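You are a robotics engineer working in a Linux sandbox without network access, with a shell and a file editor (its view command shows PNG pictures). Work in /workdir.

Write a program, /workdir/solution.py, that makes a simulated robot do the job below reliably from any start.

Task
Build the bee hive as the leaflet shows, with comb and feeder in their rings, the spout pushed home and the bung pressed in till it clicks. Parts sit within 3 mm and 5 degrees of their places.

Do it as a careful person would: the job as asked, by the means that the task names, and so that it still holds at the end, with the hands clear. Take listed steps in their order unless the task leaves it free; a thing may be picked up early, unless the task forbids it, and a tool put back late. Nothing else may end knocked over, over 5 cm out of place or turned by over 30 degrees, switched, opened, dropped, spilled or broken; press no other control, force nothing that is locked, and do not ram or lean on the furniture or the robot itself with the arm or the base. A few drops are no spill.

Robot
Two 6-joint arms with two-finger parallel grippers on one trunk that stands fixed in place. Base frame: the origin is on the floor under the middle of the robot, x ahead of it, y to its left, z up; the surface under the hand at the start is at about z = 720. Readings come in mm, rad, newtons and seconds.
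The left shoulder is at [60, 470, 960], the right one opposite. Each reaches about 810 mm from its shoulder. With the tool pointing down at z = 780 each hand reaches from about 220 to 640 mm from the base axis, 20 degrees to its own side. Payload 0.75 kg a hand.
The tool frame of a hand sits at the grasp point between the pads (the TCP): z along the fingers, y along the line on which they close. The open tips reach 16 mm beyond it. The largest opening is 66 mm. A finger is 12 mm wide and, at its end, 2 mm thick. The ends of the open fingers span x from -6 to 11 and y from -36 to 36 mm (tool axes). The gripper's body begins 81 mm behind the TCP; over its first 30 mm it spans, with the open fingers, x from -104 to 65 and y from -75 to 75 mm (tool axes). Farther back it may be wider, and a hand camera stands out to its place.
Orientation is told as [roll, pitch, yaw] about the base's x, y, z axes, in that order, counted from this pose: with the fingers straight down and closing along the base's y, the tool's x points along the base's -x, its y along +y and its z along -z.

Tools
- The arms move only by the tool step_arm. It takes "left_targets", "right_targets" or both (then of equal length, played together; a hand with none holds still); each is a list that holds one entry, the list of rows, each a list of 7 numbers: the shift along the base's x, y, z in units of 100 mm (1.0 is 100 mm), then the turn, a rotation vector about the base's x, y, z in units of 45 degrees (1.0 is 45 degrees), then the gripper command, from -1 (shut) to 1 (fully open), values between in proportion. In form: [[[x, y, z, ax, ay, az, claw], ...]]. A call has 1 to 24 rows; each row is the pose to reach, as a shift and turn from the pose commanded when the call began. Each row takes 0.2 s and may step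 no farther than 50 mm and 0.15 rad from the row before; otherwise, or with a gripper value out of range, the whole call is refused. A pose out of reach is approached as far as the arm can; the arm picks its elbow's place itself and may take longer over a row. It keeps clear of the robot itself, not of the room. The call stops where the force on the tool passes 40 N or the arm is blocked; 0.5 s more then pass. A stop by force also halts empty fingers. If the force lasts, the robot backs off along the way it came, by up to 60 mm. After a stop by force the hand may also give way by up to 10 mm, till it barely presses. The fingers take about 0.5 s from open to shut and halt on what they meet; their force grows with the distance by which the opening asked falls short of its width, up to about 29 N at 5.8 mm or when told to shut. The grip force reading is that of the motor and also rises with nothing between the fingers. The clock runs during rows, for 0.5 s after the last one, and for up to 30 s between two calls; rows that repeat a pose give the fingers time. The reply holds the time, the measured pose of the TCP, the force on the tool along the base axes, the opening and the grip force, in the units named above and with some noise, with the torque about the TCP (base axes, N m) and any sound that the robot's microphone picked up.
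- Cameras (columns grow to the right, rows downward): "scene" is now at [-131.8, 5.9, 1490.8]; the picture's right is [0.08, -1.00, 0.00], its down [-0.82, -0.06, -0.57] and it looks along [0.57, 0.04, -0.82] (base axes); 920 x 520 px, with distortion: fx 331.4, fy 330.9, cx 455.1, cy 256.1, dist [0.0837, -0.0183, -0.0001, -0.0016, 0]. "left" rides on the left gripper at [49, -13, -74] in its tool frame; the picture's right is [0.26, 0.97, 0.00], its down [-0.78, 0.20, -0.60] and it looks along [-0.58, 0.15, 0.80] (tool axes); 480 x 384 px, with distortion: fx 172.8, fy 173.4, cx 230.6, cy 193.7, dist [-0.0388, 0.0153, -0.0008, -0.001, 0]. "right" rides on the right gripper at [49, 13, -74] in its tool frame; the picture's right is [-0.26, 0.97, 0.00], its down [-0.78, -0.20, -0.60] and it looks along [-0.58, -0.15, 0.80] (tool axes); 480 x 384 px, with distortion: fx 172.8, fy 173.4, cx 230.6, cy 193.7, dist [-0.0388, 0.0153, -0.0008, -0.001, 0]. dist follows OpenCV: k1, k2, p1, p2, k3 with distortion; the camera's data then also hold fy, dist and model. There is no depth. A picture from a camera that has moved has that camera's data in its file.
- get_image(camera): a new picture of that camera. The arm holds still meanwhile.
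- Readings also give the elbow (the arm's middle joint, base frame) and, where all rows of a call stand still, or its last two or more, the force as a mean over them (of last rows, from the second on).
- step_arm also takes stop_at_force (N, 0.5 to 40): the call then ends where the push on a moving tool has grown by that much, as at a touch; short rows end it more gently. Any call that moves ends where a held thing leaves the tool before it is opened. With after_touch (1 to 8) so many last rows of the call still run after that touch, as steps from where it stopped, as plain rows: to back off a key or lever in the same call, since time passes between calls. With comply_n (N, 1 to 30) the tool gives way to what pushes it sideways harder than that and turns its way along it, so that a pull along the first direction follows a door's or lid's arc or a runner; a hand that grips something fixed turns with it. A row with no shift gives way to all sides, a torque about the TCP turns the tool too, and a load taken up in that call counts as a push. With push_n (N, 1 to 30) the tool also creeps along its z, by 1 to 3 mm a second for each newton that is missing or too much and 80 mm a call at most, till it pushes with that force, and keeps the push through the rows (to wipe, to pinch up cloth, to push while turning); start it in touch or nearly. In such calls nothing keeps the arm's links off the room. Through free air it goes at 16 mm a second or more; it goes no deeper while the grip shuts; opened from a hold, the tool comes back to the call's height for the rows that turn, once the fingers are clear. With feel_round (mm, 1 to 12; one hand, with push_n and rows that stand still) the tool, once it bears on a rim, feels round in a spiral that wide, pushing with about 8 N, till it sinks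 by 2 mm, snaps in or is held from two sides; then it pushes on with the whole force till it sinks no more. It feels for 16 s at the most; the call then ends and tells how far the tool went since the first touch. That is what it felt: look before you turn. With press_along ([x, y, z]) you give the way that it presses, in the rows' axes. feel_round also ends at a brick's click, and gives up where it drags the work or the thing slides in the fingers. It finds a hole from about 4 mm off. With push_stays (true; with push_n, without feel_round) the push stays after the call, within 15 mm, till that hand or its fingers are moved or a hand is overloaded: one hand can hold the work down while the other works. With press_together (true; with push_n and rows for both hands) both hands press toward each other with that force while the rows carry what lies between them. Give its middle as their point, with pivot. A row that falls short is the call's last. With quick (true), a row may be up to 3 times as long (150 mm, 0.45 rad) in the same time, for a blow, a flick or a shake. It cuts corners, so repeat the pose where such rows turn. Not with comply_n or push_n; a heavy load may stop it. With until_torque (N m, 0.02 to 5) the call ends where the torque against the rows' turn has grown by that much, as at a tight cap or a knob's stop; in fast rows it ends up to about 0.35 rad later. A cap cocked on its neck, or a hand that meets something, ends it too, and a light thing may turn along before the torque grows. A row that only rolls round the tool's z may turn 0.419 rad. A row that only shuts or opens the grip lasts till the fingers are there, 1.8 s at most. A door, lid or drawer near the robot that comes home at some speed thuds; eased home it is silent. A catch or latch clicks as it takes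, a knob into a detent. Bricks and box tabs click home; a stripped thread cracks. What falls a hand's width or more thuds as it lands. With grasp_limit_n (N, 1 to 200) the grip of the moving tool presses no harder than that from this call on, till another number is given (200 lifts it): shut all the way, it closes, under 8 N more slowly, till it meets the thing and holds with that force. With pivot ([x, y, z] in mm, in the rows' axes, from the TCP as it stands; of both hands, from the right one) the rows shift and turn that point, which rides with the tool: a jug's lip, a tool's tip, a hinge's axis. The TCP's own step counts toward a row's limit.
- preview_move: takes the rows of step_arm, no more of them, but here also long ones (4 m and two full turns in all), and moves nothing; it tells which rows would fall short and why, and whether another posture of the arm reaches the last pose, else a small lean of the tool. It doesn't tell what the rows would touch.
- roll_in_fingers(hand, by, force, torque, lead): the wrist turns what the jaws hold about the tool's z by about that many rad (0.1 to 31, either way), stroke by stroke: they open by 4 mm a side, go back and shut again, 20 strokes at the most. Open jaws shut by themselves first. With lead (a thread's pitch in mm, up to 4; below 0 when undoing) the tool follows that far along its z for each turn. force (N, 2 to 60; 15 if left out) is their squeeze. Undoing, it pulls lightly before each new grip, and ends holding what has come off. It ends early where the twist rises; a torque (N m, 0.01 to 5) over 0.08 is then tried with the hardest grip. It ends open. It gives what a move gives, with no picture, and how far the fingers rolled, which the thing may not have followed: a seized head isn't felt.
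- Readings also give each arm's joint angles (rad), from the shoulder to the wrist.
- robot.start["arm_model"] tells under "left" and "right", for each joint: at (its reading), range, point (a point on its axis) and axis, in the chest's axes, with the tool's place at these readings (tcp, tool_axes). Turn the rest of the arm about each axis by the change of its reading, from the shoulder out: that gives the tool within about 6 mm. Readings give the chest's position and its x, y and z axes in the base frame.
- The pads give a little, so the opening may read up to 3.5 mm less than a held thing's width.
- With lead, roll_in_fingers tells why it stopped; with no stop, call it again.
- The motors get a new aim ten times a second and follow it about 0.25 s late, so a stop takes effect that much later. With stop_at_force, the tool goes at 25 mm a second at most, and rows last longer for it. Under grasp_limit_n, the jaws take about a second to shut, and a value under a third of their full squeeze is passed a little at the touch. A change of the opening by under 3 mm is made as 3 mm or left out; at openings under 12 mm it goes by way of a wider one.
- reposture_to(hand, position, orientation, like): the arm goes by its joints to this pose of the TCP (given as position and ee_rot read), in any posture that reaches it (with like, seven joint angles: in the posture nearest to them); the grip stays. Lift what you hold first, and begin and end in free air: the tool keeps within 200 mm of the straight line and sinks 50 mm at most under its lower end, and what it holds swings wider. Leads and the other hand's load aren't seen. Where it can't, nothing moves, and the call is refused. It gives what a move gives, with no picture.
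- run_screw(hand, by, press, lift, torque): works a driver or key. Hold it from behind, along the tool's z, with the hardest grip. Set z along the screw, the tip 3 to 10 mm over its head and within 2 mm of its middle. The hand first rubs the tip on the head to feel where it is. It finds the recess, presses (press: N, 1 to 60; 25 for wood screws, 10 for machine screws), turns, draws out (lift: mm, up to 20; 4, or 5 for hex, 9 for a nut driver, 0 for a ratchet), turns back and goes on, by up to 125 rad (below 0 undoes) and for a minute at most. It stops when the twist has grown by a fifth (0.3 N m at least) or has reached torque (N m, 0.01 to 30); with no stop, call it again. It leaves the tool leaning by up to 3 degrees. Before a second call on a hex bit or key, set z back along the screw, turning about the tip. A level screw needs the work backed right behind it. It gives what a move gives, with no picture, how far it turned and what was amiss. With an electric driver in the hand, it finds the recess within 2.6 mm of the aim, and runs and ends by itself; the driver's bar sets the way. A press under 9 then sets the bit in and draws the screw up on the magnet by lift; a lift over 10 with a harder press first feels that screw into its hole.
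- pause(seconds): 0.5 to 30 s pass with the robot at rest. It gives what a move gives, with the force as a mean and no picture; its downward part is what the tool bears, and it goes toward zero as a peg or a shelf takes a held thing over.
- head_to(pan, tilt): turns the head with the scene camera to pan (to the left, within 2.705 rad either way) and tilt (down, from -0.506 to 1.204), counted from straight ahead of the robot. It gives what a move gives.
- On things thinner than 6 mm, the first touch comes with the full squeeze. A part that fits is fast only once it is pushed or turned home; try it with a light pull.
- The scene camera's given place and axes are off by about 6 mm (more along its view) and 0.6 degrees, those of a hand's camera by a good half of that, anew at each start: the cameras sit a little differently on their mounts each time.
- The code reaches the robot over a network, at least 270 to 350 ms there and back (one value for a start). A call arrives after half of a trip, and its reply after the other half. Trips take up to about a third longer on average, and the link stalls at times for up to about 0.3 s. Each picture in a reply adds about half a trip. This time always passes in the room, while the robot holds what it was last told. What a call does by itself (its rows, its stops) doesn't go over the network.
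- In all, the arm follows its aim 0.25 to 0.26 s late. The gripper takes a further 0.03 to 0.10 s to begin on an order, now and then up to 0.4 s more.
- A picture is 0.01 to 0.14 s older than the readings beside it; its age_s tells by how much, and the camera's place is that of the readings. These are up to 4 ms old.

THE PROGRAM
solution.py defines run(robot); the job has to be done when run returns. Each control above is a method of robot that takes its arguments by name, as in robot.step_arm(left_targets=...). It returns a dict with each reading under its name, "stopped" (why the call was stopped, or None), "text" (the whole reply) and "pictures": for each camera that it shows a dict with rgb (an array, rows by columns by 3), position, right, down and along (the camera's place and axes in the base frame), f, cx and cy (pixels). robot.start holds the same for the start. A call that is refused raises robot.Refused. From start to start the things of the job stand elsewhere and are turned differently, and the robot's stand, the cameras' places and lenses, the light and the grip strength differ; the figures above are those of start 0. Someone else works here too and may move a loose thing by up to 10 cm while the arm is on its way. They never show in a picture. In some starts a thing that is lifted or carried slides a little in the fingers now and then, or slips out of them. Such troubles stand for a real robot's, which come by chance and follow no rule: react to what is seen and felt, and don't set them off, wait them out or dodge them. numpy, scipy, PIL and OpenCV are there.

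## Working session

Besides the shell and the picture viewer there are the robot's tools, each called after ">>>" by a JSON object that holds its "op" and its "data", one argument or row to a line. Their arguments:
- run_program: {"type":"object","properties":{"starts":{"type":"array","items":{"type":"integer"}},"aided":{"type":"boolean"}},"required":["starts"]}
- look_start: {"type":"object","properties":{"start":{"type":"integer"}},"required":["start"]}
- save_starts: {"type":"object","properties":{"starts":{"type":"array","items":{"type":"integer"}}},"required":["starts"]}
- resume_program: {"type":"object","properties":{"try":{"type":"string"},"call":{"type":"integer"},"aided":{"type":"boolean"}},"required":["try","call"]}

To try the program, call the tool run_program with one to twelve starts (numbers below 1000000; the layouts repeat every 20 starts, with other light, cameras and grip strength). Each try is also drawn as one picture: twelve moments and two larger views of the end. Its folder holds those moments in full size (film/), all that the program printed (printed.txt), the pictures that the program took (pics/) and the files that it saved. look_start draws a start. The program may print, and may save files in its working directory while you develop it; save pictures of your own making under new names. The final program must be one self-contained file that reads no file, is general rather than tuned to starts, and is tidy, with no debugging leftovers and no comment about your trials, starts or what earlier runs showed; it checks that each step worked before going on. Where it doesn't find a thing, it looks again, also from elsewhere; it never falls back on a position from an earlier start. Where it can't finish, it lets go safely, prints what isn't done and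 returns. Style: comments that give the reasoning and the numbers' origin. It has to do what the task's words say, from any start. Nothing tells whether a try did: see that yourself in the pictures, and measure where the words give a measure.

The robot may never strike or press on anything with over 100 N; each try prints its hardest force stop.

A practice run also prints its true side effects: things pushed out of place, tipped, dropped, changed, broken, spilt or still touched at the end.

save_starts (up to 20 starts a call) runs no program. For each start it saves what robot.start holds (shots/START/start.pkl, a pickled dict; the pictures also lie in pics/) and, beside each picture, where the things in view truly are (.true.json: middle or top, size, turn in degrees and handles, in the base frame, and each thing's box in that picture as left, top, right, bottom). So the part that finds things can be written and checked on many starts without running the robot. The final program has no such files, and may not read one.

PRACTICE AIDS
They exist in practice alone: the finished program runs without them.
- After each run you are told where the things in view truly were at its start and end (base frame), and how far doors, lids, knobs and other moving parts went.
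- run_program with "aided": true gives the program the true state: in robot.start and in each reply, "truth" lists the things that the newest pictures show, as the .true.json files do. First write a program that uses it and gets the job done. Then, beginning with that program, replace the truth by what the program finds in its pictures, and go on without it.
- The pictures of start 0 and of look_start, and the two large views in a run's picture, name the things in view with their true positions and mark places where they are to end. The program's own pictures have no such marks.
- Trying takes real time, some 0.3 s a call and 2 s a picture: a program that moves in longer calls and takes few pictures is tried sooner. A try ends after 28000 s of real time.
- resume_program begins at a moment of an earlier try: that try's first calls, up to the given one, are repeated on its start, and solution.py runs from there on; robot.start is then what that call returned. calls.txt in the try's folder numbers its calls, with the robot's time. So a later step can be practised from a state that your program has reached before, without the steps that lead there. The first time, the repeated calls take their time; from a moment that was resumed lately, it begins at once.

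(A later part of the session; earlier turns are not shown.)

```bash
cd /workdir/dev; cat > t.py <<'E'
import glob,pickle,re
for f in sorted(glob.glob('/workdir/runs/02[4-9]*/log.pkl')):
    for e in pickle.load(open(f,'rb')):
        if e['kind']=='call' and 'out of reach' in e['rep']['text']:
            l=[l for l in e['rep']['text'].split('\n') if 'out of reach' in l][0]
            k=[k for k in e['kw'] if 'targets' in k]
            print(f.split('/')[3],e['n'],len(e['kw'][k[0]][0]),l[:220])
E
python3 t.py; grep -nE "SETBACK|STOPPED|CRASH|=== step" ../runs/029_start110/notes.txt
```

```text
027_start34 554 24 right hand out of reach, approached as far as the arm can: row 6 (row 6: joint 6 at its end (1 is at the shoulder); short by 21.0 mm and 0.017 rad)
029_start102 473 19 right hand out of reach, approached as far as the arm can: row 11 (row 11: joint 5 at its end (1 is at the shoulder); short by 4.0 mm and 0.052 rad)
029_start102 475 11 right hand out of reach, approached as far as the arm can: row 1 (row 1: joint 5 at its end (1 is at the shoulder); short by 34.0 mm and 0.0 rad)
27:[6] === step 0 survey t=10 cpu=21
42:[33] === step 1 clear_site t=108 cpu=32
54:[43] SETBACK the right arm injected drop
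58:[48] === step 1 clear_site t=145 cpu=38
62:[49] === step 2 lay_floor t=145 cpu=42
69:[57] SETBACK the fingers missed the floor
73:[62] === step 2 lay_floor t=180 cpu=46
99:[103] === step 3 ('comb',) t=278 cpu=54
112:[115] SETBACK the left arm injected drop
117:[121] === step 3 ('comb',) t=326 cpu=62
159:[151] === step 4 ('blue frame',) t=420 cpu=91
197:[180] === step 5 ('spout',) t=499 cpu=106
217:[205] SETBACK the left arm injected drop
221:[211] === step 5 ('spout',) t=569 cpu=111
286:[266] === step 6 ('green frame',) t=716 cpu=137
299:[279] SETBACK the left arm injected drop
303:[285] === step 6 ('green frame',) t=759 cpu=141
428:[366] SETBACK the green frame does not go into its place
429:[369] SETBACK no room for the right hand there
430:[369] SETBACK the right arm does not reach so far
431:[369] SETBACK the right arm does not reach so far
432:[369] SETBACK the right arm does not reach so far
433:[369] SETBACK the right arm does not reach so far
434:[369] SETBACK the right arm does not reach so far
435:[369] SETBACK the right arm does not reach so far
436:[369] SETBACK the right arm does not reach so far
437:[369] SETBACK the right arm does not reach so far
438:[369] SETBACK the right arm does not reach so far
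439:[369] SETBACK the right arm does not reach so far
440:[369] SETBACK the right arm does not reach so far
441:[369] SETBACK the right arm does not reach so far
442:[369] SETBACK the right arm does not reach so far
443:[369] SETBACK the right arm does not reach so far
444:[369] SETBACK the right arm does not reach so far
445:[369] SETBACK the right arm does not reach so far
446:[369] SETBACK the right arm does not reach so far
447:[369] SETBACK the right arm does not reach so far
448:[369] SETBACK the right arm does not reach so far
449:[369] SETBACK the right arm does not reach so far
450:[369] SETBACK the right arm does not reach so far
451:[369] SETBACK the right arm does not reach so far
452:[369] SETBACK the right arm does not reach so far
453:[369] SETBACK the right arm does not reach so far
454:[369] SETBACK the right arm does not reach so far
455:[369] SETBACK the right arm does not reach so far
456:[369] SETBACK the right arm does not reach so far
457:[369] SETBACK the right arm does not reach so far
458:[369] SETBACK the right arm does not reach so far
459:[369] SETBACK the right arm does not reach so far
460:[369] SETBACK the right arm does not reach so far
461:[369] SETBACK the right arm does not reach so far
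462:[369] SETBACK the right arm does not reach so far
463:[369] SETBACK the right arm does not reach so far
464:[369] SETBACK the right arm does not reach so far
465:[369] SETBACK the right arm does not reach so far
466:[369] SETBACK the right arm does not reach so far
467:[369] SETBACK the right arm does not reach so far
468:[369] SETBACK the right arm does not reach so far
469:[369] SETBACK the right arm does not reach so far
470:[369] SETBACK the right arm does not reach so far
471:[369] SETBACK the right arm does not reach so far
472:[369] SETBACK the right arm does not reach so far
473:[369] SETBACK the right arm does not reach so far
474:[369] SETBACK the right arm does not reach so far
475:[369] SETBACK the right arm does not reach so far
476:[369] SETBACK the right arm does not reach so far
477:[369] SETBACK the right arm does not reach so far
478:[369] SETBACK the right arm does not reach so far
479:[369] SETBACK the right arm does not reach so far
480:[369] SETBACK the right arm does not reach so far
481:[369] SETBACK the right arm does not reach so far
482:[369] SETBACK the right arm does not reach so far
483:[369] SETBACK the right arm does not reach so far
484:[369] SETBACK the right arm does not reach so far
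485:[369] SETBACK the right arm does not reach so far
486:[369] SETBACK the right arm does not reach so far
487:[369] SETBACK the right arm does not reach so far
488:[369] SETBACK the right arm does not reach so far
489:[369] SETBACK the right arm does not reach so far
490:[369] SETBACK the right arm does not reach so far
491:[369] SETBACK the right arm does not reach so far
492:[369] SETBACK the right arm does not reach so far
493:[369] SETBACK the right arm does not reach so far
494:[369] SETBACK the right arm does not reach so far
495:[369] SETBACK the right arm does not reach so far
496:[369] SETBACK the right arm does not reach so far
497:[369] SETBACK the right arm does not reach so far
498:[369] SETBACK the right arm does not reach so far
499:[369] SETBACK the right arm does not reach so far
500:[369] SETBACK the right arm does not reach so far
501:[369] SETBACK the right arm does not reach so far
502:[369] SETBACK the right arm does not reach so far
503:[369] SETBACK the right arm does not reach so far
504:[369] SETBACK the right arm does not reach so far
505:[369] SETBACK the right arm does not reach so far
506:[369] SETBACK the right arm does not reach so far
507:[369] SETBACK the right arm does not reach so far
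508:[369] SETBACK the right arm does not reach so far
509:[369] SETBACK the right arm does not reach so far
510:[369] SETBACK the right arm does not reach so far
511:[369] SETBACK the right arm does not reach so far
512:[369] SETBACK the right arm does not reach so far
513:[369] SETBACK the right arm does not reach so far
514:[369] SETBACK the right arm does not reach so far
515:[369] SETBACK the right arm does not reach so far
516:[369] SETBACK the right arm does not reach so far
517:[369] SETBACK the right arm does not reach so far
518:[369] SETBACK the right arm does not reach so far
519:[369] SETBACK the right arm does not reach so far
520:[369] SETBACK no place to set the green frame down
521:[371] SETBACK no room for the right hand there
522:[371] SETBACK the right arm does not reach so far
523:[371] SETBACK the right arm does not reach so far
524:[371] SETBACK the right arm does not reach so far
525:[371] SETBACK the right arm does not reach so far
526:[371] SETBACK the right arm does not reach so far
527:[371] SETBACK the right arm does not reach so far
528:[371] SETBACK the right arm does not reach so far
529:[371] SETBACK the right arm does not reach so far
530:[371] SETBACK the right arm does not reach so far
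531:[371] SETBACK the right arm does not reach so far
532:[371] SETBACK the right arm does not reach so far
533:[371] SETBACK the right arm does not reach so far
534:[371] SETBACK the right arm does not reach so far
535:[371] SETBACK the right arm does not reach so far
536:[371] SETBACK the right arm does not reach so far
537:[371] SETBACK the right arm does not reach so far
538:[371] SETBACK the right arm does not reach so far
539:[371] SETBACK the right arm does not reach so far
540:[371] SETBACK the right arm does not reach so far
541:[371] SETBACK the right arm does not reach so far
542:[371] SETBACK the right arm does not reach so far
543:[371] SETBACK the right arm does not reach so far
544:[371] SETBACK the right arm does not reach so far
545:[371] SETBACK the right arm does not reach so far
546:[371] SETBACK the right arm does not reach so far
547:[371] SETBACK the right arm does not reach so far
548:[371] SETBACK the right arm does not reach so far
549:[371] SETBACK the right arm does not reach so far
550:[371] SETBACK the right arm does not reach so far
551:[371] SETBACK the right arm does not reach so far
552:[371] SETBACK the right arm does not reach so far
553:[371] SETBACK the right arm does not reach so far
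554:[371] SETBACK the right arm does not reach so far
555:[371] SETBACK the right arm does not reach so far
556:[371] SETBACK the right arm does not reach so far
557:[371] SETBACK the right arm does not reach so far
558:[371] SETBACK the right arm does not reach so far
559:[371] SETBACK the right arm does not reach so far
560:[371] SETBACK the right arm does not reach so far
561:[371] SETBACK the right arm does not reach so far
562:[371] SETBACK the right arm does not reach so far
563:[371] SETBACK the right arm does not reach so far
564:[371] SETBACK the right arm does not reach so far
565:[371] SETBACK the right arm does not reach so far
566:[371] SETBACK the right arm does not reach so far
567:[371] SETBACK the right arm does not reach so far
568:[371] SETBACK the right arm does not reach so far
569:[371] SETBACK the right arm does not reach so far
570:[371] SETBACK the right arm does not reach so far
571:[371] SETBACK the right arm does not reach so far
572:[371] SETBACK the right arm does not reach so far
573:[371] SETBACK the right arm does not reach so far
574:[371] SETBACK the right arm does not reach so far
575:[371] SETBACK the right arm does not reach so far
576:[371] SETBACK the right arm does not reach so far
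577:[371] SETBACK the right arm does not reach so far
578:[371] SETBACK the right arm does not reach so far
579:[371] SETBACK the right arm does not reach so far
580:[371] SETBACK the right arm does not reach so far
581:[371] SETBACK the right arm does not reach so far
582:[371] SETBACK the right arm does not reach so far
583:[371] SETBACK the right arm does not reach so far
584:[371] SETBACK the right arm does not reach so far
585:[371] SETBACK the right arm does not reach so far
586:[371] SETBACK the right arm does not reach so far
587:[371] SETBACK the right arm does not reach so far
588:[371] SETBACK the right arm does not reach so far
589:[371] SETBACK the right arm does not reach so far
590:[371] SETBACK the right arm does not reach so far
591:[371] SETBACK the right arm does not reach so far
592:[371] SETBACK the right arm does not reach so far
593:[371] SETBACK the right arm does not reach so far
594:[371] SETBACK the right arm does not reach so far
595:[371] SETBACK the right arm does not reach so far
596:[371] SETBACK the right arm does not reach so far
597:[371] SETBACK the right arm does not reach so far
598:[371] SETBACK the right arm does not reach so far
599:[371] SETBACK the right arm does not reach so far
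600:[371] SETBACK the right arm does not reach so far
601:[371] SETBACK the right arm does not reach so far
602:[371] SETBACK the right arm does not reach so far
603:[371] SETBACK the right arm does not reach so far
604:[371] SETBACK the right arm does not reach so far
605:[371] SETBACK the right arm does not reach so far
606:[371] SETBACK the right arm does not reach so far
607:[371] SETBACK the right arm does not reach so far
608:[371] SETBACK the right arm does not reach so far
609:[371] SETBACK the right arm does not reach so far
610:[371] SETBACK the right arm does not reach so far
611:[371] SETBACK the right arm does not reach so far
612:[371] SETBACK no place to set the green frame down
613:[373] SETBACK no room for the right hand there
614:[373] SETBACK the right arm does not reach so far
615:[373] SETBACK the right arm does not reach so far
616:[373] SETBACK the right arm does not reach so far
617:[373] SETBACK the right arm does not reach so far
618:[373] SETBACK the right arm does not reach so far
619:[373] SETBACK the right arm does not reach so far
620:[373] SETBACK the right arm does not reach so far
621:[373] SETBACK the right arm does not reach so far
622:[373] SETBACK the right arm does not reach so far
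623:[373] SETBACK the right arm does not reach so far
624:[373] SETBACK the right arm does not reach so far
625:[373] SETBACK the right arm does not reach so far
626:[373] SETBACK the right arm does not reach so far
627:[373] SETBACK the right arm does not reach so far
628:[373] SETBACK the right arm does not reach so far
629:[373] SETBACK the right arm does not reach so far
630:[373] SETBACK the right arm does not reach so far
631:[373] SETBACK the right arm does not reach so far
632:[373] SETBACK the right arm does not reach so far
633:[373] SETBACK the right arm does not reach so far
634:[373] SETBACK the right arm does not reach so far
635:[373] SETBACK the right arm does not reach so far
636:[373] SETBACK the right arm does not reach so far
637:[373] SETBACK the right arm does not reach so far
638:[373] SETBACK the right arm does not reach so far
639:[373] SETBACK the right arm does not reach so far
640:[373] SETBACK the right arm does not reach so far
641:[373] SETBACK the right arm does not reach so far
642:[373] SETBACK the right arm does not reach so far
643:[373] SETBACK the right arm does not reach so far
644:[373] SETBACK the right arm does not reach so far
645:[373] SETBACK the right arm does not reach so far
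646:[373] SETBACK the right arm does not reach so far
647:[373] SETBACK the right arm does not reach so far
648:[373] SETBACK the right arm does not reach so far
649:[373] SETBACK the right arm does not reach so far
650:[373] SETBACK the right arm does not reach so far
651:[373] SETBACK the right arm does not reach so far
652:[373] SETBACK the right arm does not reach so far
653:[373] SETBACK the right arm does not reach so far
654:[373] SETBACK the right arm does not reach so far
655:[373] SETBACK the right arm does not reach so far
656:[373] SETBACK the right arm does not reach so far
657:[373] SETBACK the right arm does not reach so far
658:[373] SETBACK the right arm does not reach so far
659:[373] SETBACK the right arm does not reach so far
660:[373] SETBACK the right arm does not reach so far
661:[373] SETBACK the right arm does not reach so far
662:[373] SETBACK the right arm does not reach so far
663:[373] SETBACK the right arm does not reach so far
664:[373] SETBACK the right arm does not reach so far
665:[373] SETBACK the right arm does not reach so far
666:[373] SETBACK the right arm does not reach so far
667:[373] SETBACK the right arm does not reach so far
668:[373] SETBACK the right arm does not reach so far
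669:[373] SETBACK the right arm does not reach so far
670:[373] SETBACK the right arm does not reach so far
671:[373] SETBACK the right arm does not reach so far
672:[373] SETBACK the right arm does not reach so far
673:[373] SETBACK the right arm does not reach so far
674:[373] SETBACK the right arm does not reach so far
675:[373] SETBACK the right arm does not reach so far
676:[373] SETBACK the right arm does not reach so far
677:[373] SETBACK the right arm does not reach so far
678:[373] SETBACK the right arm does not reach so far
679:[373] SETBACK the right arm does not reach so far
680:[373] SETBACK the right arm does not reach so far
681:[373] SETBACK the right arm does not reach so far
682:[373] SETBACK the right arm does not reach so far
< truncated lines 276-296 >
...ach so far
704:[373] SETBACK no place to set the green frame down
705:[375] SETBACK no room for the right hand there
706:[375] SETBACK the right arm does not reach so far
707:[375] SETBACK the right arm does not reach so far
708:[375] SETBACK the right arm does not reach so far
709:[375] SETBACK the right arm does not reach so far
710:[375] SETBACK the right arm does not reach so far
711:[375] SETBACK the right arm does not reach so far
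712:[375] SETBACK the right arm does not reach so far
713:[375] SETBACK the right arm does not reach so far
714:[375] SETBACK the right arm does not reach so far
715:[375] SETBACK the right arm does not reach so far
716:[375] SETBACK the right arm does not reach so far
717:[375] SETBACK the right arm does not reach so far
718:[375] SETBACK the right arm does not reach so far
719:[375] SETBACK the right arm does not reach so far
720:[375] SETBACK the right arm does not reach so far
721:[375] SETBACK the right arm does not reach so far
722:[375] SETBACK the right arm does not reach so far
723:[375] SETBACK the right arm does not reach so far
724:[375] SETBACK the right arm does not reach so far
725:[375] SETBACK the right arm does not reach so far
726:[375] SETBACK the right arm does not reach so far
727:[375] SETBACK the right arm does not reach so far
728:[375] SETBACK the right arm does not reach so far
729:[375] SETBACK the right arm does not reach so far
730:[375] SETBACK the right arm does not reach so far
731:[375] SETBACK the right arm does not reach so far
732:[375] SETBACK the right arm does not reach so far
733:[375] SETBACK the right arm does not reach so far
734:[375] SETBACK the right arm does not reach so far
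735:[375] SETBACK the right arm does not reach so far
736:[375] SETBACK the right arm does not reach so far
737:[375] SETBACK the right arm does not reach so far
738:[375] SETBACK the right arm does not reach so far
739:[375] SETBACK the right arm does not reach so far
740:[375] SETBACK the right arm does not reach so far
741:[375] SETBACK the right arm does not reach so far
742:[375] SETBACK the right arm does not reach so far
743:[375] SETBACK the right arm does not reach so far
744:[375] SETBACK the right arm does not reach so far
745:[375] SETBACK the right arm does not reach so far
746:[375] SETBACK the right arm does not reach so far
747:[375] SETBACK the right arm does not reach so far
748:[375] SETBACK the right arm does not reach so far
749:[375] SETBACK the right arm does not reach so far
750:[375] SETBACK the right arm does not reach so far
751:[375] SETBACK the right arm does not reach so far
752:[375] SETBACK the right arm does not reach so far
753:[375] SETBACK the right arm does not reach so far
754:[375] SETBACK the right arm does not reach so far
755:[375] SETBACK the right arm does not reach so far
756:[375] SETBACK the right arm does not reach so far
757:[375] SETBACK the right arm does not reach so far
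758:[375] SETBACK the right arm does not reach so far
759:[375] SETBACK the right arm does not reach so far
760:[375] SETBACK the right arm does not reach so far
761:[375] SETBACK the right arm does not reach so far
762:[375] SETBACK the right arm does not reach so far
763:[375] SETBACK the right arm does not reach so far
764:[375] SETBACK the right arm does not reach so far
765:[375] SETBACK the right arm does not reach so far
766:[375] SETBACK the right arm does not reach so far
767:[375] SETBACK the right arm does not reach so far
768:[375] SETBACK the right arm does not reach so far
769:[375] SETBACK the right arm does not reach so far
770:[375] SETBACK the right arm does not reach so far
771:[375] SETBACK the right arm does not reach so far
772:[375] SETBACK the right arm does not reach so far
773:[375] SETBACK the right arm does not reach so far
774:[375] SETBACK the right arm does not reach so far
775:[375] SETBACK the right arm does not reach so far
776:[375] SETBACK the right arm does not reach so far
777:[375] SETBACK the right arm does not reach so far
778:[375] SETBACK the right arm does not reach so far
779:[375] SETBACK the right arm does not reach so far
780:[375] SETBACK the right arm does not reach so far
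781:[375] SETBACK the right arm does not reach so far
782:[375] SETBACK the right arm does not reach so far
783:[375] SETBACK the right arm does not reach so far
784:[375] SETBACK the right arm does not reach so far
785:[375] SETBACK the right arm does not reach so far
786:[375] SETBACK the right arm does not reach so far
787:[375] SETBACK the right arm does not reach so far
788:[375] SETBACK the right arm does not reach so far
789:[375] SETBACK the right arm does not reach so far
790:[375] SETBACK the right arm does not reach so far
791:[375] SETBACK the right arm does not reach so far
792:[375] SETBACK the right arm does not reach so far
793:[375] SETBACK the right arm does not reach so far
794:[375] SETBACK the right arm does not reach so far
795:[375] SETBACK the right arm does not reach so far
796:[375] SETBACK no place to set the green frame down
797:[377] SETBACK no room for the right hand there
798:[377] SETBACK the right arm does not reach so far
799:[377] SETBACK the right arm does not reach so far
800:[377] SETBACK the right arm does not reach so far
801:[377] SETBACK the right arm does not reach so far
802:[377] SETBACK the right arm does not reach so far
803:[377] SETBACK the right arm does not reach so far
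804:[377] SETBACK the right arm does not reach so far
805:[377] SETBACK the right arm does not reach so far
806:[377] SETBACK the right arm does not reach so far
807:[377] SETBACK the right arm does not reach so far
808:[377] SETBACK the right arm does not reach so far
809:[377] SETBACK the right arm does not reach so far
810:[377] SETBACK the right arm does not reach so far
811:[377] SETBACK the right arm does not reach so far
812:[377] SETBACK the right arm does not reach so far
813:[377] SETBACK the right arm does not reach so far
814:[377] SETBACK the right arm does not reach so far
815:[377] SETBACK the right arm does not reach so far
816:[377] SETBACK the right arm does not reach so far
817:[377] SETBACK the right arm does not reach so far
818:[377] SETBACK the right arm does not reach so far
819:[377] SETBACK the right arm does not reach so far
820:[377] SETBACK the right arm does not reach so far
821:[377] SETBACK the right arm does not reach so far
822:[377] SETBACK the right arm does not reach so far
823:[377] SETBACK the right arm does not reach so far
824:[377] SETBACK the right arm does not reach so far
825:[377] SETBACK the right arm does not reach so far
826:[377] SETBACK the right arm does not reach so far
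827:[377] SETBACK the right arm does not reach so far
828:[377] SETBACK the right arm does not reach so far
829:[377] SETBACK the right arm does not reach so far
830:[377] SETBACK the right arm does not reach so far
831:[377] SETBACK the right arm does not reach so far
832:[377] SETBACK the right arm does not reach so far
833:[377] SETBACK the right arm does not reach so far
834:[377] SETBACK the right arm does not reach so far
835:[377] SETBACK the right arm does not reach so far
836:[377] SETBACK the right arm does not reach so far
837:[377] SETBACK the right arm does not reach so far
838:[377] SETBACK the right arm does not reach so far
839:[377] SETBACK the right arm does not reach so far
840:[377] SETBACK the right arm does not reach so far
841:[377] SETBACK the right arm does not reach so far
842:[377] SETBACK the right arm does not reach so far
843:[377] SETBACK the right arm does not reach so far
844:[377] SETBACK the right arm does not reach so far
845:[377] SETBACK the right arm does not reach so far
846:[377] SETBACK the right arm does not reach so far
847:[377] SETBACK the right arm does not reach so far
848:[377] SETBACK the right arm does not reach so far
849:[377] SETBACK the right arm does not reach so far
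850:[377] SETBACK the right arm does not reach so far
851:[377] SETBACK the right arm does not reach so far
852:[377] SETBACK the right arm does not reach so far
853:[377] SETBACK the right arm does not reach so far
854:[377] SETBACK the right arm does not reach so far
855:[377] SETBACK the right arm does not reach so far
856:[377] SETBACK the right arm does not reach so far
857:[377] SETBACK the right arm does not reach so far
858:[377] SETBACK the right arm does not reach so far
859:[377] SETBACK the right arm does not reach so far
860:[377] SETBACK the right arm does not reach so far
861:[377] SETBACK the right arm does not reach so far
862:[377] SETBACK the right arm does not reach so far
863:[377] SETBACK the right arm does not reach so far
864:[377] SETBACK the right arm does not reach so far
865:[377] SETBACK the right arm does not reach so far
866:[377] SETBACK the right arm does not reach so far
867:[377] SETBACK the right arm does not reach so far
868:[377] SETBACK the right arm does not reach so far
869:[377] SETBACK the right arm does not reach so far
870:[377] SETBACK the right arm does not reach so far
871:[377] SETBACK the right arm does not reach so far
872:[377] SETBACK the right arm does not reach so far
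873:[377] SETBACK the right arm does not reach so far
874:[377] SETBACK the right arm does not reach so far
875:[377] SETBACK the right arm does not reach so far
876:[377] SETBACK the right arm does not reach so far
877:[377] SETBACK the right arm does not reach so far
878:[377] SETBACK the right arm does not reach so far
879:[377] SETBACK the right arm does not reach so far
880:[377] SETBACK the right arm does not reach so far
881:[377] SETBACK the right arm does not reach so far
882:[377] SETBACK the right arm does not reach so far
883:[377] SETBACK the right arm does not reach so far
884:[377] SETBACK the right arm does not reach so far
885:[377] SETBACK the right arm does not reach so far
886:[377] SETBACK the right arm does not reach so far
887:[377] SETBACK the right arm does not reach so far
888:[377] SETBACK no place to set the green frame down
889:[379] SETBACK no room for the right hand there
890:[379] SETBACK the right arm does not reach so far
891:[379] SETBACK the right arm does not reach so far
892:[379] SETBACK the right arm does not reach so far
893:[379] SETBACK the right arm does not reach so far
894:[379] SETBACK the right arm does not reach so far
895:[379] SETBACK the right arm does not reach so far
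896:[379] SETBACK the right arm does not reach so far
897:[379] SETBACK the right arm does not reach so far
898:[379] SETBACK the right arm does not reach so far
899:[379] SETBACK the right arm does not reach so far
900:[379] SETBACK the right arm does not reach so far
901:[379] SETBACK the right arm does not reach so far
902:[379] SETBACK the right arm does not reach so far
903:[379] SETBACK the right arm does not reach so far
904:[379] SETBACK the right arm does not reach so far
905:[379] SETBACK the right arm does not reach so far
906:[379] SETBACK the right arm does not reach so far
907:[379] SETBACK the right arm does not reach so far
908:[379] SETBACK the right arm does not reach so far
909:[379] SETBACK the right arm does not reach so far
910:[379] SETBACK the right arm does not reach so far
911:[379] SETBACK the right arm does not reach so far
912:[379] SETBACK the right arm does not reach so far
913:[379] SETBACK the right arm does not reach so far
914:[379] SETBACK the right arm does not reach so far
915:[379] SETBACK the right arm does not reach so far
916:[379] SETBACK the right arm does not reach so far
917:[379] SETBACK the right arm does not reach so far
918:[379] SETBACK the right arm does not reach so far
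919:[379] SETBACK the right arm does not reach so far
920:[379] SETBACK the right arm does not reach so far
921:[379] SETBACK the right arm does not reach so far
922:[379] SETBACK the right arm does not reach so far
923:[379] SETBACK the right arm does not reach so far
924:[379] SETBACK the right arm does not reach so far
925:[379] SETBACK the right arm does not reach so far
926:[379] SETBACK the right arm does not reach so far
927:[379] SETBACK the right arm does not reach so far
928:[379] SETBACK the right arm does not reach so far
929:[379] SETBACK the right arm does not reach so far
930:[379] SETBACK the right arm does not reach so far
931:[379] SETBACK the right arm does not reach so far
932:[379] SETBACK the right arm does not reach so far
933:[379] SETBACK the right arm does not reach so far
934:[379] SETBACK the right arm does not reach so far
935:[379] SETBACK the right arm does not reach so far
936:[379] SETBACK the right arm does not reach so far
937:[379] SETBACK the right arm does not reach so far
938:[379] SETBACK the right arm does not reach so far
939:[379] SETBACK the right arm does not reach so far
940:[379] SETBACK the right arm does not reach so far
941:[379] SETBACK the right arm does not reach so far
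942:[379] SETBACK the right arm does not reach so far
943:[379] SETBACK the right arm does not reach so far
944:[379] SETBACK the right arm does not reach so far
945:[379] SETBACK the right arm does not reach so far
946:[379] SETBACK the right arm does not reach so far
947:[379] SETBACK the right arm does not reach so far
948:[379] SETBACK the right arm does not reach so far
949:[379] SETBACK the right arm does not reach so far
950:[379] SETBACK the right arm does not reach so far
951:[379] SETBACK the right arm does not reach so far
952:[379] SETBACK the right arm does not reach so far
953:[379] SETBACK the right arm does not reach so far
954:[379] SETBACK the right arm does not reach so far
955:[379] SETBACK the right arm does not reach so far
956:[379] SETBACK the right arm does not reach so far
957:[379] SETBACK the right arm does not reach so far
958:[379] SETBACK the right arm does not reach so far
959:[379] SETBACK the right arm does not reach so far
960:[379] SETBACK the right arm does not reach so far
961:[379] SETBACK the right arm does not reach so far
962:[379] SETBACK the right arm does not reach so far
963:[379] SETBACK the right arm does not reach so far
964:[379] SETBACK the right arm does not reach so far
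965:[379] SETBACK the right arm does not reach so far
966:[379] SETBACK the right arm does not reach so far
967:[379] SETBACK the right arm does not reach so far
968:[379] SETBACK the right arm does not reach so far
969:[379] SETBACK the right arm does not reach so far
970:[379] SETBACK the right arm does not reach so far
971:[379] SETBACK the right arm does not reach so far
972:[379] SETBACK the right arm does not reach so far
973:[379] SETBACK the right arm does not reach so far
974:[379] SETBACK the right arm does not reach so far
975:[379] SETBACK the right arm does not reach so far
976:[379] SETBACK the right arm does not reach so far
977:[379] SETBACK the right arm does not reach so far
978:[379] SETBACK the right arm does not reach so far
979:[379] SETBACK the right arm does not reach so far
980:[379] SETBACK no place to set the green frame down
```

```bash
cd /workdir/dev; cp -r ../src ../src_029; cat > sb.sh <<'E'
#!/bin/bash
# sb.sh RUNGLOB: setbacks, without repeats
for d in /workdir/runs/$1*; do echo "$(basename $d): $(grep -E 'SETBACK|STOPPED|CRASH|INJECT' $d/notes.txt | grep -vE 'not reach so far|no room for the|injected' | sed 's/SETBACK //; s/; the commanded.*//' | uniq | head -${2:-14} | cut -c1-90 | tr '\n' ';')"; done
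E
chmod +x sb.sh; cat ed.py; grep -n "strain" ../src/*.py *.py | grep -v "^built" | cut -c1-150; cat k32.py; cat mock.sh
```

```text
def sub(f,a,b,n=1):
    p='/workdir/'+(f if '/' in f else 'src/'+f); s=open(p).read(); assert s.count(a)>=1 and (n==0 or s.count(a)==n),(f,s.count(a),a[:60]); open(p,'w').write(s.replace(a,b))
def span(f,a,b,new):
    p='/workdir/'+(f if '/' in f else 'src/'+f); s=open(p).read(); i=s.index(a); j=s.index(b,i) if b else len(s); open(p,'w').write(s[:i]+new+s[j:])
../src/f_rig.py:15:def strain(q):
../src/f_rig.py:344:                if strain(q) < np.inf:
../src/f_rig.py:345:                    options.append((strain(q) + cost(q, azimuth) + 0.4 * (i + k) + self.distaste(side, [q]), q, eye))
../src/g_job.py:315:            cost = max(map(strain, take)) + 1.5 * (1 + (here @ G)[2, 2]) + (G[2, 2] > -0.1) + abs(G[2, 1])
../src/g_job.py:319:                    total = cost + max(map(strain, give)) + self.distaste(side, [take[0], give[0]])
../src/g_job.py:520:                  if strain(inverse(side, here @ G @ shift(0, 0, -55))) < np.inf]
../src/g_job.py:525:                cost = max(map(strain, path))
k11.py:12:            if max(map(strain,take))<np.inf: ok.append((round(j.clearance(side,take,ob,66)),round(np.degrees(np.arccos(-T[2,2]-1e-9)))))
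k32.py:10:                take=[inverse(side,U@shift(0,0,-b)) for b in (0,25,55)]; c=max(map(strain,take)); o=min(66,width_of(name,G)+20)
m4.py:12:                    T=here@G; take=[inverse(side,T@shift(0,0,-b)) for b in (0,25,55)]; c=max(map(strain,take))
m4.py:15:                        cg=[max(map(strain,g)) for g in give]
x1.py:11:            o.append((max(strain(inverse(side,T@G)) for T in c)+strain(inverse(side,here@G@shift(0,0,-55)))+2*(1+G[2,2]),G,c))
x2.py:11:                if max(strain(inverse(side,shift(0,0,z)@T)) for z in (0,-60))<1: break
from lib import *
for tag in sys.argv[1:]:
    run,name,T=pickle.load(open(f'/tmp/f_{tag}.pkl','rb')); j=job_at(run,3+list(SEATS).index(name)); w=j.world; w.put(name,None,T,spread(1,1)); here=T
    print(tag,name,T[:3,3],'axis',T[:3,2],'hive',w.pose('floor')[:3,3],heading(w.pose('floor')[:3,0])); res=[]
    for side in SIDES:
        ob=j.obstacles(side,[name,*SIDES]); itself=Solids([(here,SHAPES[name].solids)])
        for G in grasps(name):
            U=here@G
            if from_above(U):
                take=[inverse(side,U@shift(0,0,-b)) for b in (0,25,55)]; c=max(map(strain,take)); o=min(66,width_of(name,G)+20)
                pts,ex=hand_points(o); d=ob.distance(apply(U,pts))-ex
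                res.append((d.min(),side,U[:3,2],c,pts[d.argmin()],c<np.inf and j.clearance(side,take,ob,o),abs(G[2,1])>.7))
    for r in sorted(res,key=first,reverse=True)[:3]: print('  ',*[np.round(x,2) if not isinstance(x,str) else x for x in r])
    for r in sorted([r for r in res if r[3]<np.inf],key=first,reverse=True)[:3]: print('  reach',*[np.round(x,2) if not isinstance(x,str) else x for x in r])
export OMP_NUM_THREADS=1 OPENBLAS_NUM_THREADS=1; python3 mock.py 0 1 2 3 4 5 6 7 8 9 > o1 2>&1 & sleep 1; python3 mock.py 10 11 12 13 14 15 16 17 18 19 > o2 2>&1; wait; cat o1 o2
```

```bash
cd /workdir/dev; cat > t.py <<'E'
from ed import *
# joint stops, counted in readings
span('f_rig.py','def strain(q):','def raised(','')
sub('f_rig.py','''    def distaste(self, side, path):''','''    def strain(self, side, path):
        """How awkward the worst posture is; inf near a joint's stop, the stretched arm or wrist."""
        if any(q is None for q in path):
            return np.inf
        q = np.array(path) - self.world.error(side)
        margin = np.minimum(q - JOINT_RANGE[0], JOINT_RANGE[1] - q).min(1)
        _, _, elbow, twirl, bend, roll = q.T
        if margin.min() < 0.06 or elbow.min() < 0.62 or bend.min() < 0.25:
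            return np.inf
        excess = np.maximum([2 * (0.95 - elbow), 0.6 - bend, bend - 1.8, 10 * (0.16 - margin)], 0).sum(0)
        return (excess + 0.15 * twirl ** 2 + 0.04 * roll ** 2).max()

    def distaste(self, side, path):''')
sub('f_rig.py','''                if strain(q) < np.inf:
                    options.append((strain(q) + cost(q, azimuth) + 0.4 * (i + k) + self.distaste(side, [q]), q, eye))
''','''                strain = self.strain(side, [q])
                if strain < np.inf:
                    options.append((strain + cost(q, azimuth) + 0.4 * (i + k) + self.distaste(side, [q]), q, eye))
''')
sub('f_rig.py','''    """Postures along the straight line from A (left out) to B; None if one is out of reach."""''','''    """Postures along the straight line from A (left out) to B; None if one is out of reach.

    A joint halts at its stop, so that the tool may tilt off the line.
    """''')
sub('f_rig.py','''    return None if any(q is None for q in path) else path''','''    return None if any(q is None for q in path) else [np.clip(q, *JOINT_RANGE) for q in path]''')
sub('f_rig.py','''        for q in commands:
            rows +=''','''        for q in np.clip(commands, JOINT_RANGE[0] + 0.02, JOINT_RANGE[1] - 0.02):
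            rows +=''')
sub('f_rig.py','''            if self.reply['stopped']:
                self.take_aim()
                raise Setback(f'the {side} arm {self.reply["stopped"]}')''','''            if self.reply['stopped'] or 'out of reach' in self.reply['text']:
                self.take_aim()
                raise Setback(f'the {side} arm {self.reply["stopped"] or "fell short"}')''')
sub('f_rig.py','''            raise Setback(f'the {side} arm cannot go straight there')''','''            raise NoWay(f'the {side} arm cannot go straight there')''')
sub('g_job.py','''if strain(inverse(side, here @ G @ shift(0, 0, -55))) < np.inf]''','''if self.strain(side, [inverse(side, here @ G @ shift(0, 0, -55))]) < np.inf]''')
sub('g_job.py','''cost = max(map(strain, path))''','''cost = self.strain(side, path)''')
# plan with a choice of opening
sub('g_job.py',"'cost side grasp goal'","'cost side grasp opening goal'")
span('g_job.py','    def plan(self, name','    def access(','''    def plan(self, name, ways, goals=(), before=0 * Z, ignore=(), here=None, sides=SIDES, width=None):
        """The hand and grasp that serve best where the part is, at one of the goals and before it, or None.

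        The fingers open 20 mm beyond the width, or 12 at the goal and in a tight
        spot. A width of 0 keeps them shut.
        """
        here, options = self.world.pose(name) if here is None else here, []
        for side, (index, G) in itertools.product(sides, enumerate(ways)):
            if not from_above(here @ G):
                continue
            take = [inverse(side, here @ G @ shift(0, 0, -back)) for back in (0, 25, 55)]
            cost = self.strain(side, take) + 1.5 * (1 + (here @ G)[2, 2]) + makeshift(name, G)
            for goal in goals or [here]:
                if cost < np.inf and from_above(goal @ G):
                    give = [inverse(side, T @ G) for T in (goal, shift(*before) @ goal)]
                    total = cost + self.strain(side, give) + self.distaste(side, [take[0], give[0]])
                    options += [(total + 2.5 * (slack < 20), side, index, slack, take, give, goal)
                                for slack in ((20, 12) if width is None else (20,))]
        obstacles = {side: self.obstacles(side, [name, *ignore, *sides]) for side in sides}
        itself, good, room_here = Solids([(here, SHAPES[name].solids)]), [], {}
        for cost, side, index, slack, take, give, goal in sorted(options, key=first):
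            if cost == np.inf or (good and cost > min(good, key=first).cost):
                break
            span = width_of(name, ways[index]) if width is None else width
            opening = min(span + slack, FULL_OPENING) if span else 0
            if (side, index, slack) not in room_here:
                room_here[side, index, slack] = min(self.clearance(side, take, obstacles[side], opening),
                                                    self.clearance(side, take[:1], itself, opening) + 4)
            room = room_here[side, index, slack]
            if room > 2.5:
                room = min(room, self.clearance(side, give, obstacles[side], min(span + 12, opening)))
            if room > 2.5:
                good.append(Plan(cost + 0.1 * max(0, 9 - room), side, ways[index], opening, goal))
        return min(good, key=first, default=None)

''')
sub('g_job.py','''    def pick(self, side, name, G):
        world, width = self.world, width_of(name, G)
        T = self.reach(side, name, G, min(width + 20, FULL_OPENING))
        self.slide(side, T, 8)
        self.settle(side, T, world.pose(side)[:3, 3], (1.2, 1.2, 1.5))
        self.shut(side, name, width)
''','''    def pick(self, name, plan):
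        world, side, G = self.world, plan.side, plan.grasp
        T = self.reach(side, name, G, plan.opening)
        self.slide(side, T, 8)
        self.settle(side, T, world.pose(side)[:3, 3], (1.2, 1.2, 1.5))
        self.shut(side, name, width_of(name, G))
''')
sub('g_job.py',"self.pick(plan.side, name, plan.grasp)","self.pick(name, plan)")
sub('g_job.py','''        _, side, G, goal = self.make_handy(name, alike(name, goal), before * goal[:3, 2])
        seat, watcher = inv(world.pose(base)) @ goal, other_side(side)
        self.pick(side, name, G)
''','''        plan = self.make_handy(name, alike(name, goal), before * goal[:3, 2])
        side, G, goal = plan.side, plan.grasp, plan.goal
        seat, watcher = inv(world.pose(base)) @ goal, other_side(side)
        self.pick(name, plan)
''')
sub('g_job.py','''    # Lying, it has its x up.''','''    if name == 'comb':      # by its top disc, should it stand deep in a frame
        ways += [tiptoe((0, 0, 24.5), azimuth, lean) for azimuth in range(0, 360, 15) for lean in (-20, 0, 20)]
    # Lying, it has its x up.''')
span('g_job.py','def width_of(','def from_above(','''def width_of(name, G):
    """What the pads span in a grasp."""
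    if abs(G[2, 1]) > 0.7:
        return 2 * SHAPES[name].centre[2]
    if name == 'comb':
        return 36 if (G @ PAD)[2, 3] > 28 else 48
    return {'lid': 18, 'floor': 62, 'feeder': 33, 'bung': 27.6, 'spout': 22}.get(name, HALF - INNER)


def makeshift(name, G):
    """A cost for grasps other than the best: deep, from behind the part and by its sides."""
    return (G[2, 2] > -0.1) + abs(G[2, 1]) + 2.5 * (name == 'comb' and width_of(name, G) == 36)


''')
span('g_job.py','    def make_room(','    def make_handy(','''    def make_room(self, name, ways, width=None):
        """Sets one or two neighbours of a part aside, if they leave no way to grasp it."""
        world, here = self.world, self.world.pose(name)[:3, 3]
        near = sorted(set(self.loose()) - {name, 'floor', 'spout'},
                      key=lambda other: norm(world.pose(other)[:3, 3] - here))
        for others in (near[:1], near[1:2], near[:2]):
            if self.plan(name, ways, width=width):
                return
            for other in others if self.plan(name, ways, ignore=others, width=width) else ():
                self.make_sure_of(other)
                if not self.relocate(other, self.free_places(other, [here])):
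                    break

''')
E
python3 t.py; cat > k37.py <<'E'
from lib import *
for a in sys.argv[1:]:
    run,step=a.split(':'); step=int(step); j=job_at(run,step,-1); name=list(SEATS)[step-3]; w=j.world
    if name not in w.local: print(a,'unknown'); continue
    T=w.pose(name); print(a,name,T[:3,3],'axis',T[:3,2],'in green',(inv(w.pose('green frame'))@T@shift(*SHAPES[name].centre))[:3,3])
    t=time.time(); p=j.plan(name,grasps(name)); print('  any',p and (round(p.cost,1),p.side,p.opening,(T@p.grasp)[:3,2]),round(time.time()-t))
    goal=j.seat(name); p=j.plan(name,grasps(name),alike(name,goal),BEFORE[name]*Z); print('  direct',p and (round(p.cost,1),p.side,p.opening),round(time.time()-t))
E
python3 k37.py 029_start100:3 029_start106:3 029_start107:3 029_start109:3 029_start111:3 029_start103:3
```

```text
029_start100:3 comb [557.76 258.65 756.27] axis [ 0.94  0.1  -0.32] in green [ 8.12 -2.15 23.16]
  any None 0
  direct None 0
029_start106:3 comb [568.48 185.67 728.02] axis [-0. -0.  1.] in green [13.29  3.65 16.02]
  any (np.float64(3.5), 'left', 56, array([-0.09, -0.33, -0.94])) 1
  direct (np.float64(3.3), 'left', 56) 2
029_start107:3 comb [574.06 145.04 728.04] axis [0. 0. 1.] in green [-8.77  2.92 16.  ]
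  any (np.float64(2.9), 'left', 56, array([ 0.24, -0.24, -0.94])) 0
  direct (np.float64(2.9), 'left', 56) 1
029_start109:3 comb [612.46 172.53 755.46] axis [-0.84  0.44 -0.31] in green [-2.25 -7.58 22.49]
  any (np.float64(5.3), 'left', np.float64(44.0), array([ 0.2 , -0.29, -0.94])) 0
  direct None 1
029_start111:3 comb [584.75 169.95 728.  ] axis [-0.  0.  1.] in green [-7.63 -3.11 16.08]
  any (np.float64(2.7), 'left', 56, array([ 0.24, -0.24, -0.94])) 0
  direct (np.float64(2.7), 'left', 56) 1
029_start103:3 comb [568.15 286.12 760.17] axis [-0. -0. -1.] in green [98.92 -2.51 16.04]
  any None 0
  direct None 0
```

```bash
cd /workdir/dev; cat > t.py <<'E'
from lib import *
for run in (100,103,106,107,109,111):
    R=Run(f'029_start{run}'); last={}
    for e in R.log:
        if e['kind']=='call' and e['rep'].get('truth'):
            tr=e['rep']['truth']; tr=tr['things'] if isinstance(tr,dict) else tr
            for t in tr: last[t['name']]=t
    c,g=last['wax comb'],last['green riser frame']
    print(run,c['centre'],c['size'],{k:v for k,v in c.items() if k not in('centre','size','name','box','handles')},g['centre'],g['yaw'],(turn(Z,-g['yaw'])[:3,:3]@(np.array(c['centre'])-g['centre'])).round(1))
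E
python3 t.py; python3 rq.py 029_start106 2>&1 | head -5; cat rq.py; grep -n "comb" ../runs/029_start106/notes.txt | grep " ok " | tail -4;  grep -n "comb" ../runs/029_start100/notes.txt | grep " ok " | tail -3
```

```text
100 [568.0, 264.0, 750.0] [50.0, 50.0, 32.0] {'yaw': 106.0, 'tilt': 108, 'foot_top_z': [713.0, 787.0]} [565.0, 256.0, 756.0] -92.0 [-8.1  2.7 -6. ]
103 [564.0, 284.0, 744.0] [50.0, 50.0, 32.0] {'yaw': -165.0, 'tilt': 180, 'foot_top_z': [728.0, 760.0]} [561.0, 185.0, 756.0] -90.0 [-99.   3. -12.]
106 [566.0, 184.0, 748.0] [50.0, 50.0, 32.0] {'yaw': -154.0, 'tilt': 9, 'foot_top_z': [728.0, 767.0]} [572.0, 172.0, 756.0] -89.0 [-12.1  -5.8  -8. ]
107 [572.0, 144.0, 747.0] [50.0, 50.0, 32.0] {'yaw': -1.0, 'tilt': 8, 'foot_top_z': [727.0, 767.0]} [576.0, 153.0, 756.0] -87.0 [ 8.8 -4.5 -9. ]
109 [603.0, 182.0, 750.0] [50.0, 50.0, 32.0] {'yaw': -106.0, 'tilt': 108, 'foot_top_z': [712.0, 788.0]} [595.0, 186.0, 756.0] -91.0 [ 3.9  8.1 -6. ]
111 [586.0, 161.0, 747.0] [50.0, 50.0, 32.0] {'yaw': 65.0, 'tilt': 8, 'foot_top_z': [726.0, 768.0]} [583.0, 170.0, 756.0] -85.0 [ 9.2  2.2 -9. ]
Traceback (most recent call last):
  File "/workdir/dev/rq.py", line 17, in <module>
    cv2.imwrite('/workdir/dev/v.png',np.vstack([np.hstack(tiles[i:i+4]) for i in range(0,len(tiles),4)]))
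                                     ~~~~~~~~~^^^^^^^^^^^^^^^^^^^^^^^^^^^^^^^^^^^^^^^^^^^^^^^^^^^^^^^^^^
"""rq.py run n:name ... : crops round the best logged fit in each picture, plain and with the outline"""
from lib import *
R=Run(sys.argv[1]); tiles=[]
for a in sys.argv[2:]:
    n,_,nm=a.partition(':'); p=R.pic(int(n)); best=None
    for e in R.tracks:
        if e['n']==int(n) and nm in e['name'] and e['T'] is not None:
            w=R.world(e); si=w.sight(p,e['name']); s=si.match(e['T'],0)[0]
            if best is None or s>best[0]: best=(s,e,si)
    s,e,si=best; T=e['T']; pts=p.pixels(apply(T,SHAPES[e['name']].skin))
    c=(pts.min(0)+pts.max(0))/2; h=max((pts.max(0)-pts.min(0)).max()*.8,25); size=320
    k=size/2/h; M=np.array([[k,0,size/2-c[0]*k],[0,k,size/2-c[1]*k]])
    im=cv2.warpAffine(p.rgb[:,:,::-1].astype(np.uint8),M,(size,size),flags=cv2.INTER_CUBIC); plain=im.copy()
    for u in p.pixels(apply(T,si.edges(T)[0][:,:3])): cv2.circle(im,tuple(int(round(x*8)) for x in M@np.r_[u,1]),9,(0,255,0),-1,cv2.LINE_AA,3)
    cv2.putText(im,f'{n} {p.camera} {s:.2f} {e["ok"]}',(4,16),0,.5,(255,255,255),1); tiles+=[plain,im]
while len(tiles)%4: tiles.append(tiles[0]*0)
cv2.imwrite('/workdir/dev/v.png',np.vstack([np.hstack(tiles[i:i+4]) for i in range(0,len(tiles),4)]))
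276:[237]   track right comb ok met 0.43 sc 0.34 sh 0.79 chi 20 r [-5.3  0.5 23.5] [ -0.7 -13.1   0.1]
277:[237]   track right comb ok met 0.31 sc 0.41 sh 1.00 chi 6 r [ 4.3  3.1 -4.9] [ 6.8 -9.1 -1.2]
281:[239]   track right comb ok met 0.33 sc 0.43 sh 1.00 chi 10 r [  3.5   4.1 -10.3] [  3.5 -14.6  -2.7]
282:[239]   track right comb ok met 0.31 sc 0.41 sh 1.00 chi 9 r [  3.5   5.  -10.3] [  5.4 -13.6  -3.7]
184:[174]   track left comb ok met 0.42 sc 0.54 sh 0.98 chi 0 r [ 0.  -0.1 -0.7] [0.1 2.  2.4]
196:[182]   track left comb ok met 0.41 sc 0.48 sh 1.00 chi 0 r [ 0.4 -0.1 -1.4] [-0.3  1.4 -4.9]
208:[191]   track left comb ok met 0.46 sc 0.50 sh 0.99 chi 0 r [ 0.4 -0.3 -0.7] [0.  0.8 0. ]
```

```bash
cd /workdir/dev; cat > t.py <<'E'
from ed import *
sub('e_world.py','''        """Whether a part is on something higher than a board."""
        return self.footprint(name)[2, 3] > TABLE_Z + 2 * BOARD_H + 2
''','''        """Whether a part is on something higher than a board, or has fallen into a frame."""
        F = self.footprint(name)
        frames = [self.pose(other) for other in self.parts() if 'frame' in other and SHAPES[name].round]
        return F[2, 3] > TABLE_Z + 2 * BOARD_H + 2 or any(norm((T - F)[:2, 3]) < INNER for T in frames)
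''')
sub('g_job.py','''    return ways + [shift(1, 0, SHAPES[name].centre[2] if azimuth % 180 else z) @ turn(Y, 90)
                   @ grasp(0 * Z, azimuth, lean) for azimuth in (0, 90, 180, 270) for lean in range(-50, 51, 5)]
''','''    ends = shift(10 if name == 'comb' else 1, 0, SHAPES[name].centre[2])
    return ways + [(ends if azimuth % 180 else shift(1, 0, z)) @ turn(Y, 90) @ grasp(0 * Z, azimuth, lean)
                   for azimuth in (0, 90, 180, 270) for lean in range(-50, 51, 5)]
''')
sub('g_job.py','''    ways += [grasp((0, 0, upturned), azimuth, lean) @ shift(0, 0, -2.5) for azimuth in AROUND for lean in (-135, 135)]
''','''    ways += [grasp((0, 0, upturned), azimuth, lean) @ shift(0, 0, -2.5)
             for azimuth in AROUND for lean in (-135, 135, 180)]
''')
sub('g_job.py','''        if not width - 5 < self.world.opening[side] < width + 3:''','''        if not width - 5 < self.world.opening[side] < (51 if name == 'comb' else width + 3):    # any of its discs''')
sub('g_job.py','''                stopovers.append((self.free_places(name, rest=1), can_stand_up))
''','''                stopovers.append((self.free_places(name, rest=shape.rests[1]), can_stand_up))
                stopovers.append((self.free_places(name, rest=world.rest(name)),))
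''')
sub('g_job.py','keep_off=(), rest=0):','keep_off=(), rest=None):')
sub('g_job.py','''        rest, groups = shape.rests[rest], world.groups((name, *BOARDS, *SIDES))
''','''        rest, groups = shape.rests[0] if rest is None else rest, world.groups((name, *BOARDS, *SIDES))
''')
sub('g_job.py','''        down where one does. Failing that it is laid where it can be stood up.''','''        down where one does. Failing that it is laid where it can be stood up, or
        first brought out into the open as it is.''')
E
python3 t.py; python3 k37.py 029_start100:3 029_start109:3 029_start103:3; cat > t.py <<'E'
from lib import *
j=job_at('029_start103',3,-1); w=j.world
im=np.full((520,1300,3),255,np.uint8)
f=lambda p:(int(650-p[1]),int(760-p[0]))
for n in w.parts():
    for p in apply(w.pose(n),SHAPES[n].edges[:,:3]): cv2.circle(im,f(p),1,(0,0,0),-1)
lo,hi=w.area(); cv2.rectangle(im,f(lo),f(hi),(255,0,0),1)
for n,c in (('green frame',(0,160,0)),('comb',(0,0,255))):
    for poses in j.free_places(n,[w.pose('comb')[:3,3]] if n!='comb' else []): cv2.circle(im,f(poses[0][:3,3]),6,c,-1)
cv2.imwrite('v.png',im)
E
python3 t.py
```

```text
029_start100:3 comb [557.76 258.65 756.27] axis [ 0.94  0.1  -0.32] in green [ 8.12 -2.15 23.16]
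  any None 0
  direct None 0
029_start109:3 comb [612.46 172.53 755.46] axis [-0.84  0.44 -0.31] in green [-2.25 -7.58 22.49]
  any (np.float64(2.7), 'left', np.float64(52.0), array([ 0.2 , -0.29, -0.94])) 0
  direct None 0
029_start103:3 comb [568.15 286.12 760.17] axis [-0. -0. -1.] in green [98.92 -2.51 16.04]
  any (np.float64(1.1), 'left', 66.0, array([-0., -0., -1.])) 0
  direct None 0
```

View /workdir/dev/v.png

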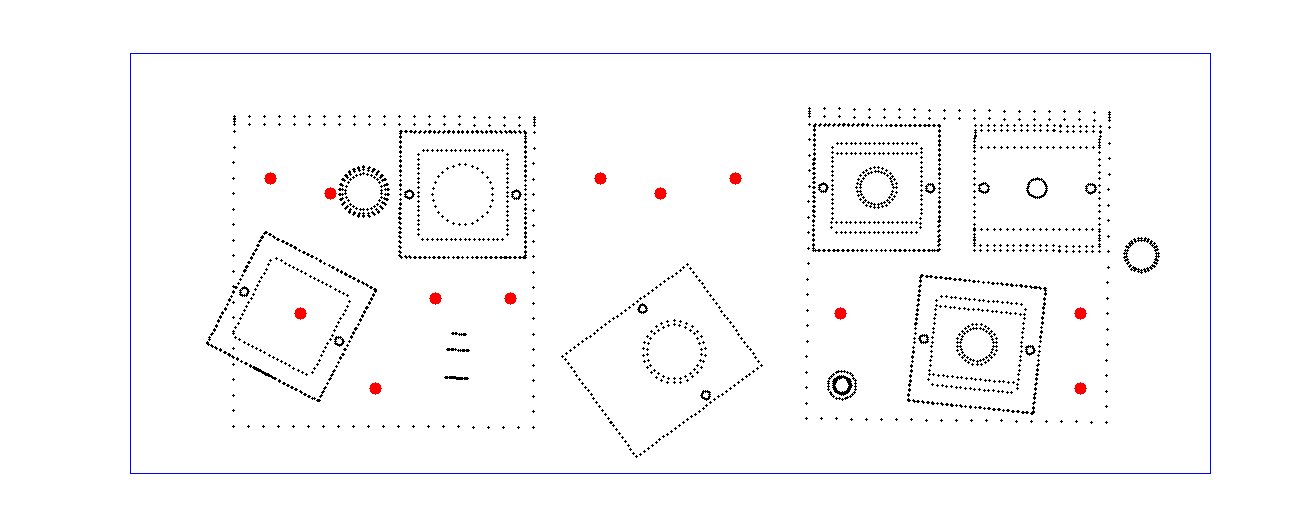

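```bash
cd /workdir/dev; cat > t.py <<'E'
from ed import *
span('e_world.py','    def aloft(','    def stand(','''    def framed(self, point):
        """Whether a point lies between the walls of a frame."""
        return any(norm(self.pose(name)[:2, 3] - point[:2]) < INNER for name in self.parts() if 'frame' in name)

    def aloft(self, name):
        """Whether a part is on something higher than a board, or has fallen into a frame."""
        foot = self.footprint(name)[:3, 3]
        return foot[2] > TABLE_Z + 2 * BOARD_H + 2 or (SHAPES[name].round and self.framed(foot))

''')
sub('g_job.py',"if len(heights) == 1 and None not in heights:","if len(heights) == 1 and None not in heights and not world.framed(point):")
E
python3 t.py; cat > k32.py <<'E'
from lib import *
for a in sys.argv[1:]:
    run,step=a.split(':'); step=int(step); j=job_at(run,step,-1); name=list(SEATS)[step-3]; w=j.world; here=T=w.pose(name)
    print(a,name,T[:3,3],'axis',T[:3,2],'hive',w.pose('floor')[:3,3],heading(w.pose('floor')[:3,0])); res=[]
    for side in SIDES:
        ob=j.obstacles(side,[name,*SIDES]); itself=Solids([(here,SHAPES[name].solids)])
        for G in grasps(name):
            U=here@G
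            if from_above(U):
                take=[inverse(side,U@shift(0,0,-b)) for b in (0,25,55)]; c=j.strain(side,take); o=min(66,width_of(name,G)+12)
                pts,ex=hand_points(o); d=ob.distance(apply(U,pts))-ex
                res.append((d.min(),side,U[:3,2],c,pts[d.argmin()],c<np.inf and j.clearance(side,take,ob,o),abs(G[2,1])>.7))
    for r in sorted(res,key=first,reverse=True)[:3]: print('  ',*[np.round(x,2) if not isinstance(x,str) else x for x in r])
    for r in sorted([r for r in res if r[3]<np.inf],key=first,reverse=True)[:3]: print('  reach',*[np.round(x,2) if not isinstance(x,str) else x for x in r])
E
python3 k32.py 029_start100:3
```

```text
029_start100:3 comb [557.76 258.65 756.27] axis [ 0.94  0.1  -0.32] hive [408.21  54.48 719.99] -132.11989731854777Traceback (most recent call last):
  File "/workdir/dev/k32.py", line 13, in <module>
    for r in sorted(res,key=first,reverse=True)[:3]: print('  ',*[np.round(x,2) if not isinstance(x,str) else x for x in r])
                                                                  ~~~~~~~~^^^^^
    return _wrapfunc(a, 'round', decimals=decimals, out=out)
    return _wrapit(obj, method, *args, **kwds)
    result = getattr(arr, method)(*args, **kwds)
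numpy._core._exceptions._UFuncOutputCastingError: Cannot cast ufunc 'multiply' output from dtype('float64') to dtype('bool') with casting rule 'same_kind'
```

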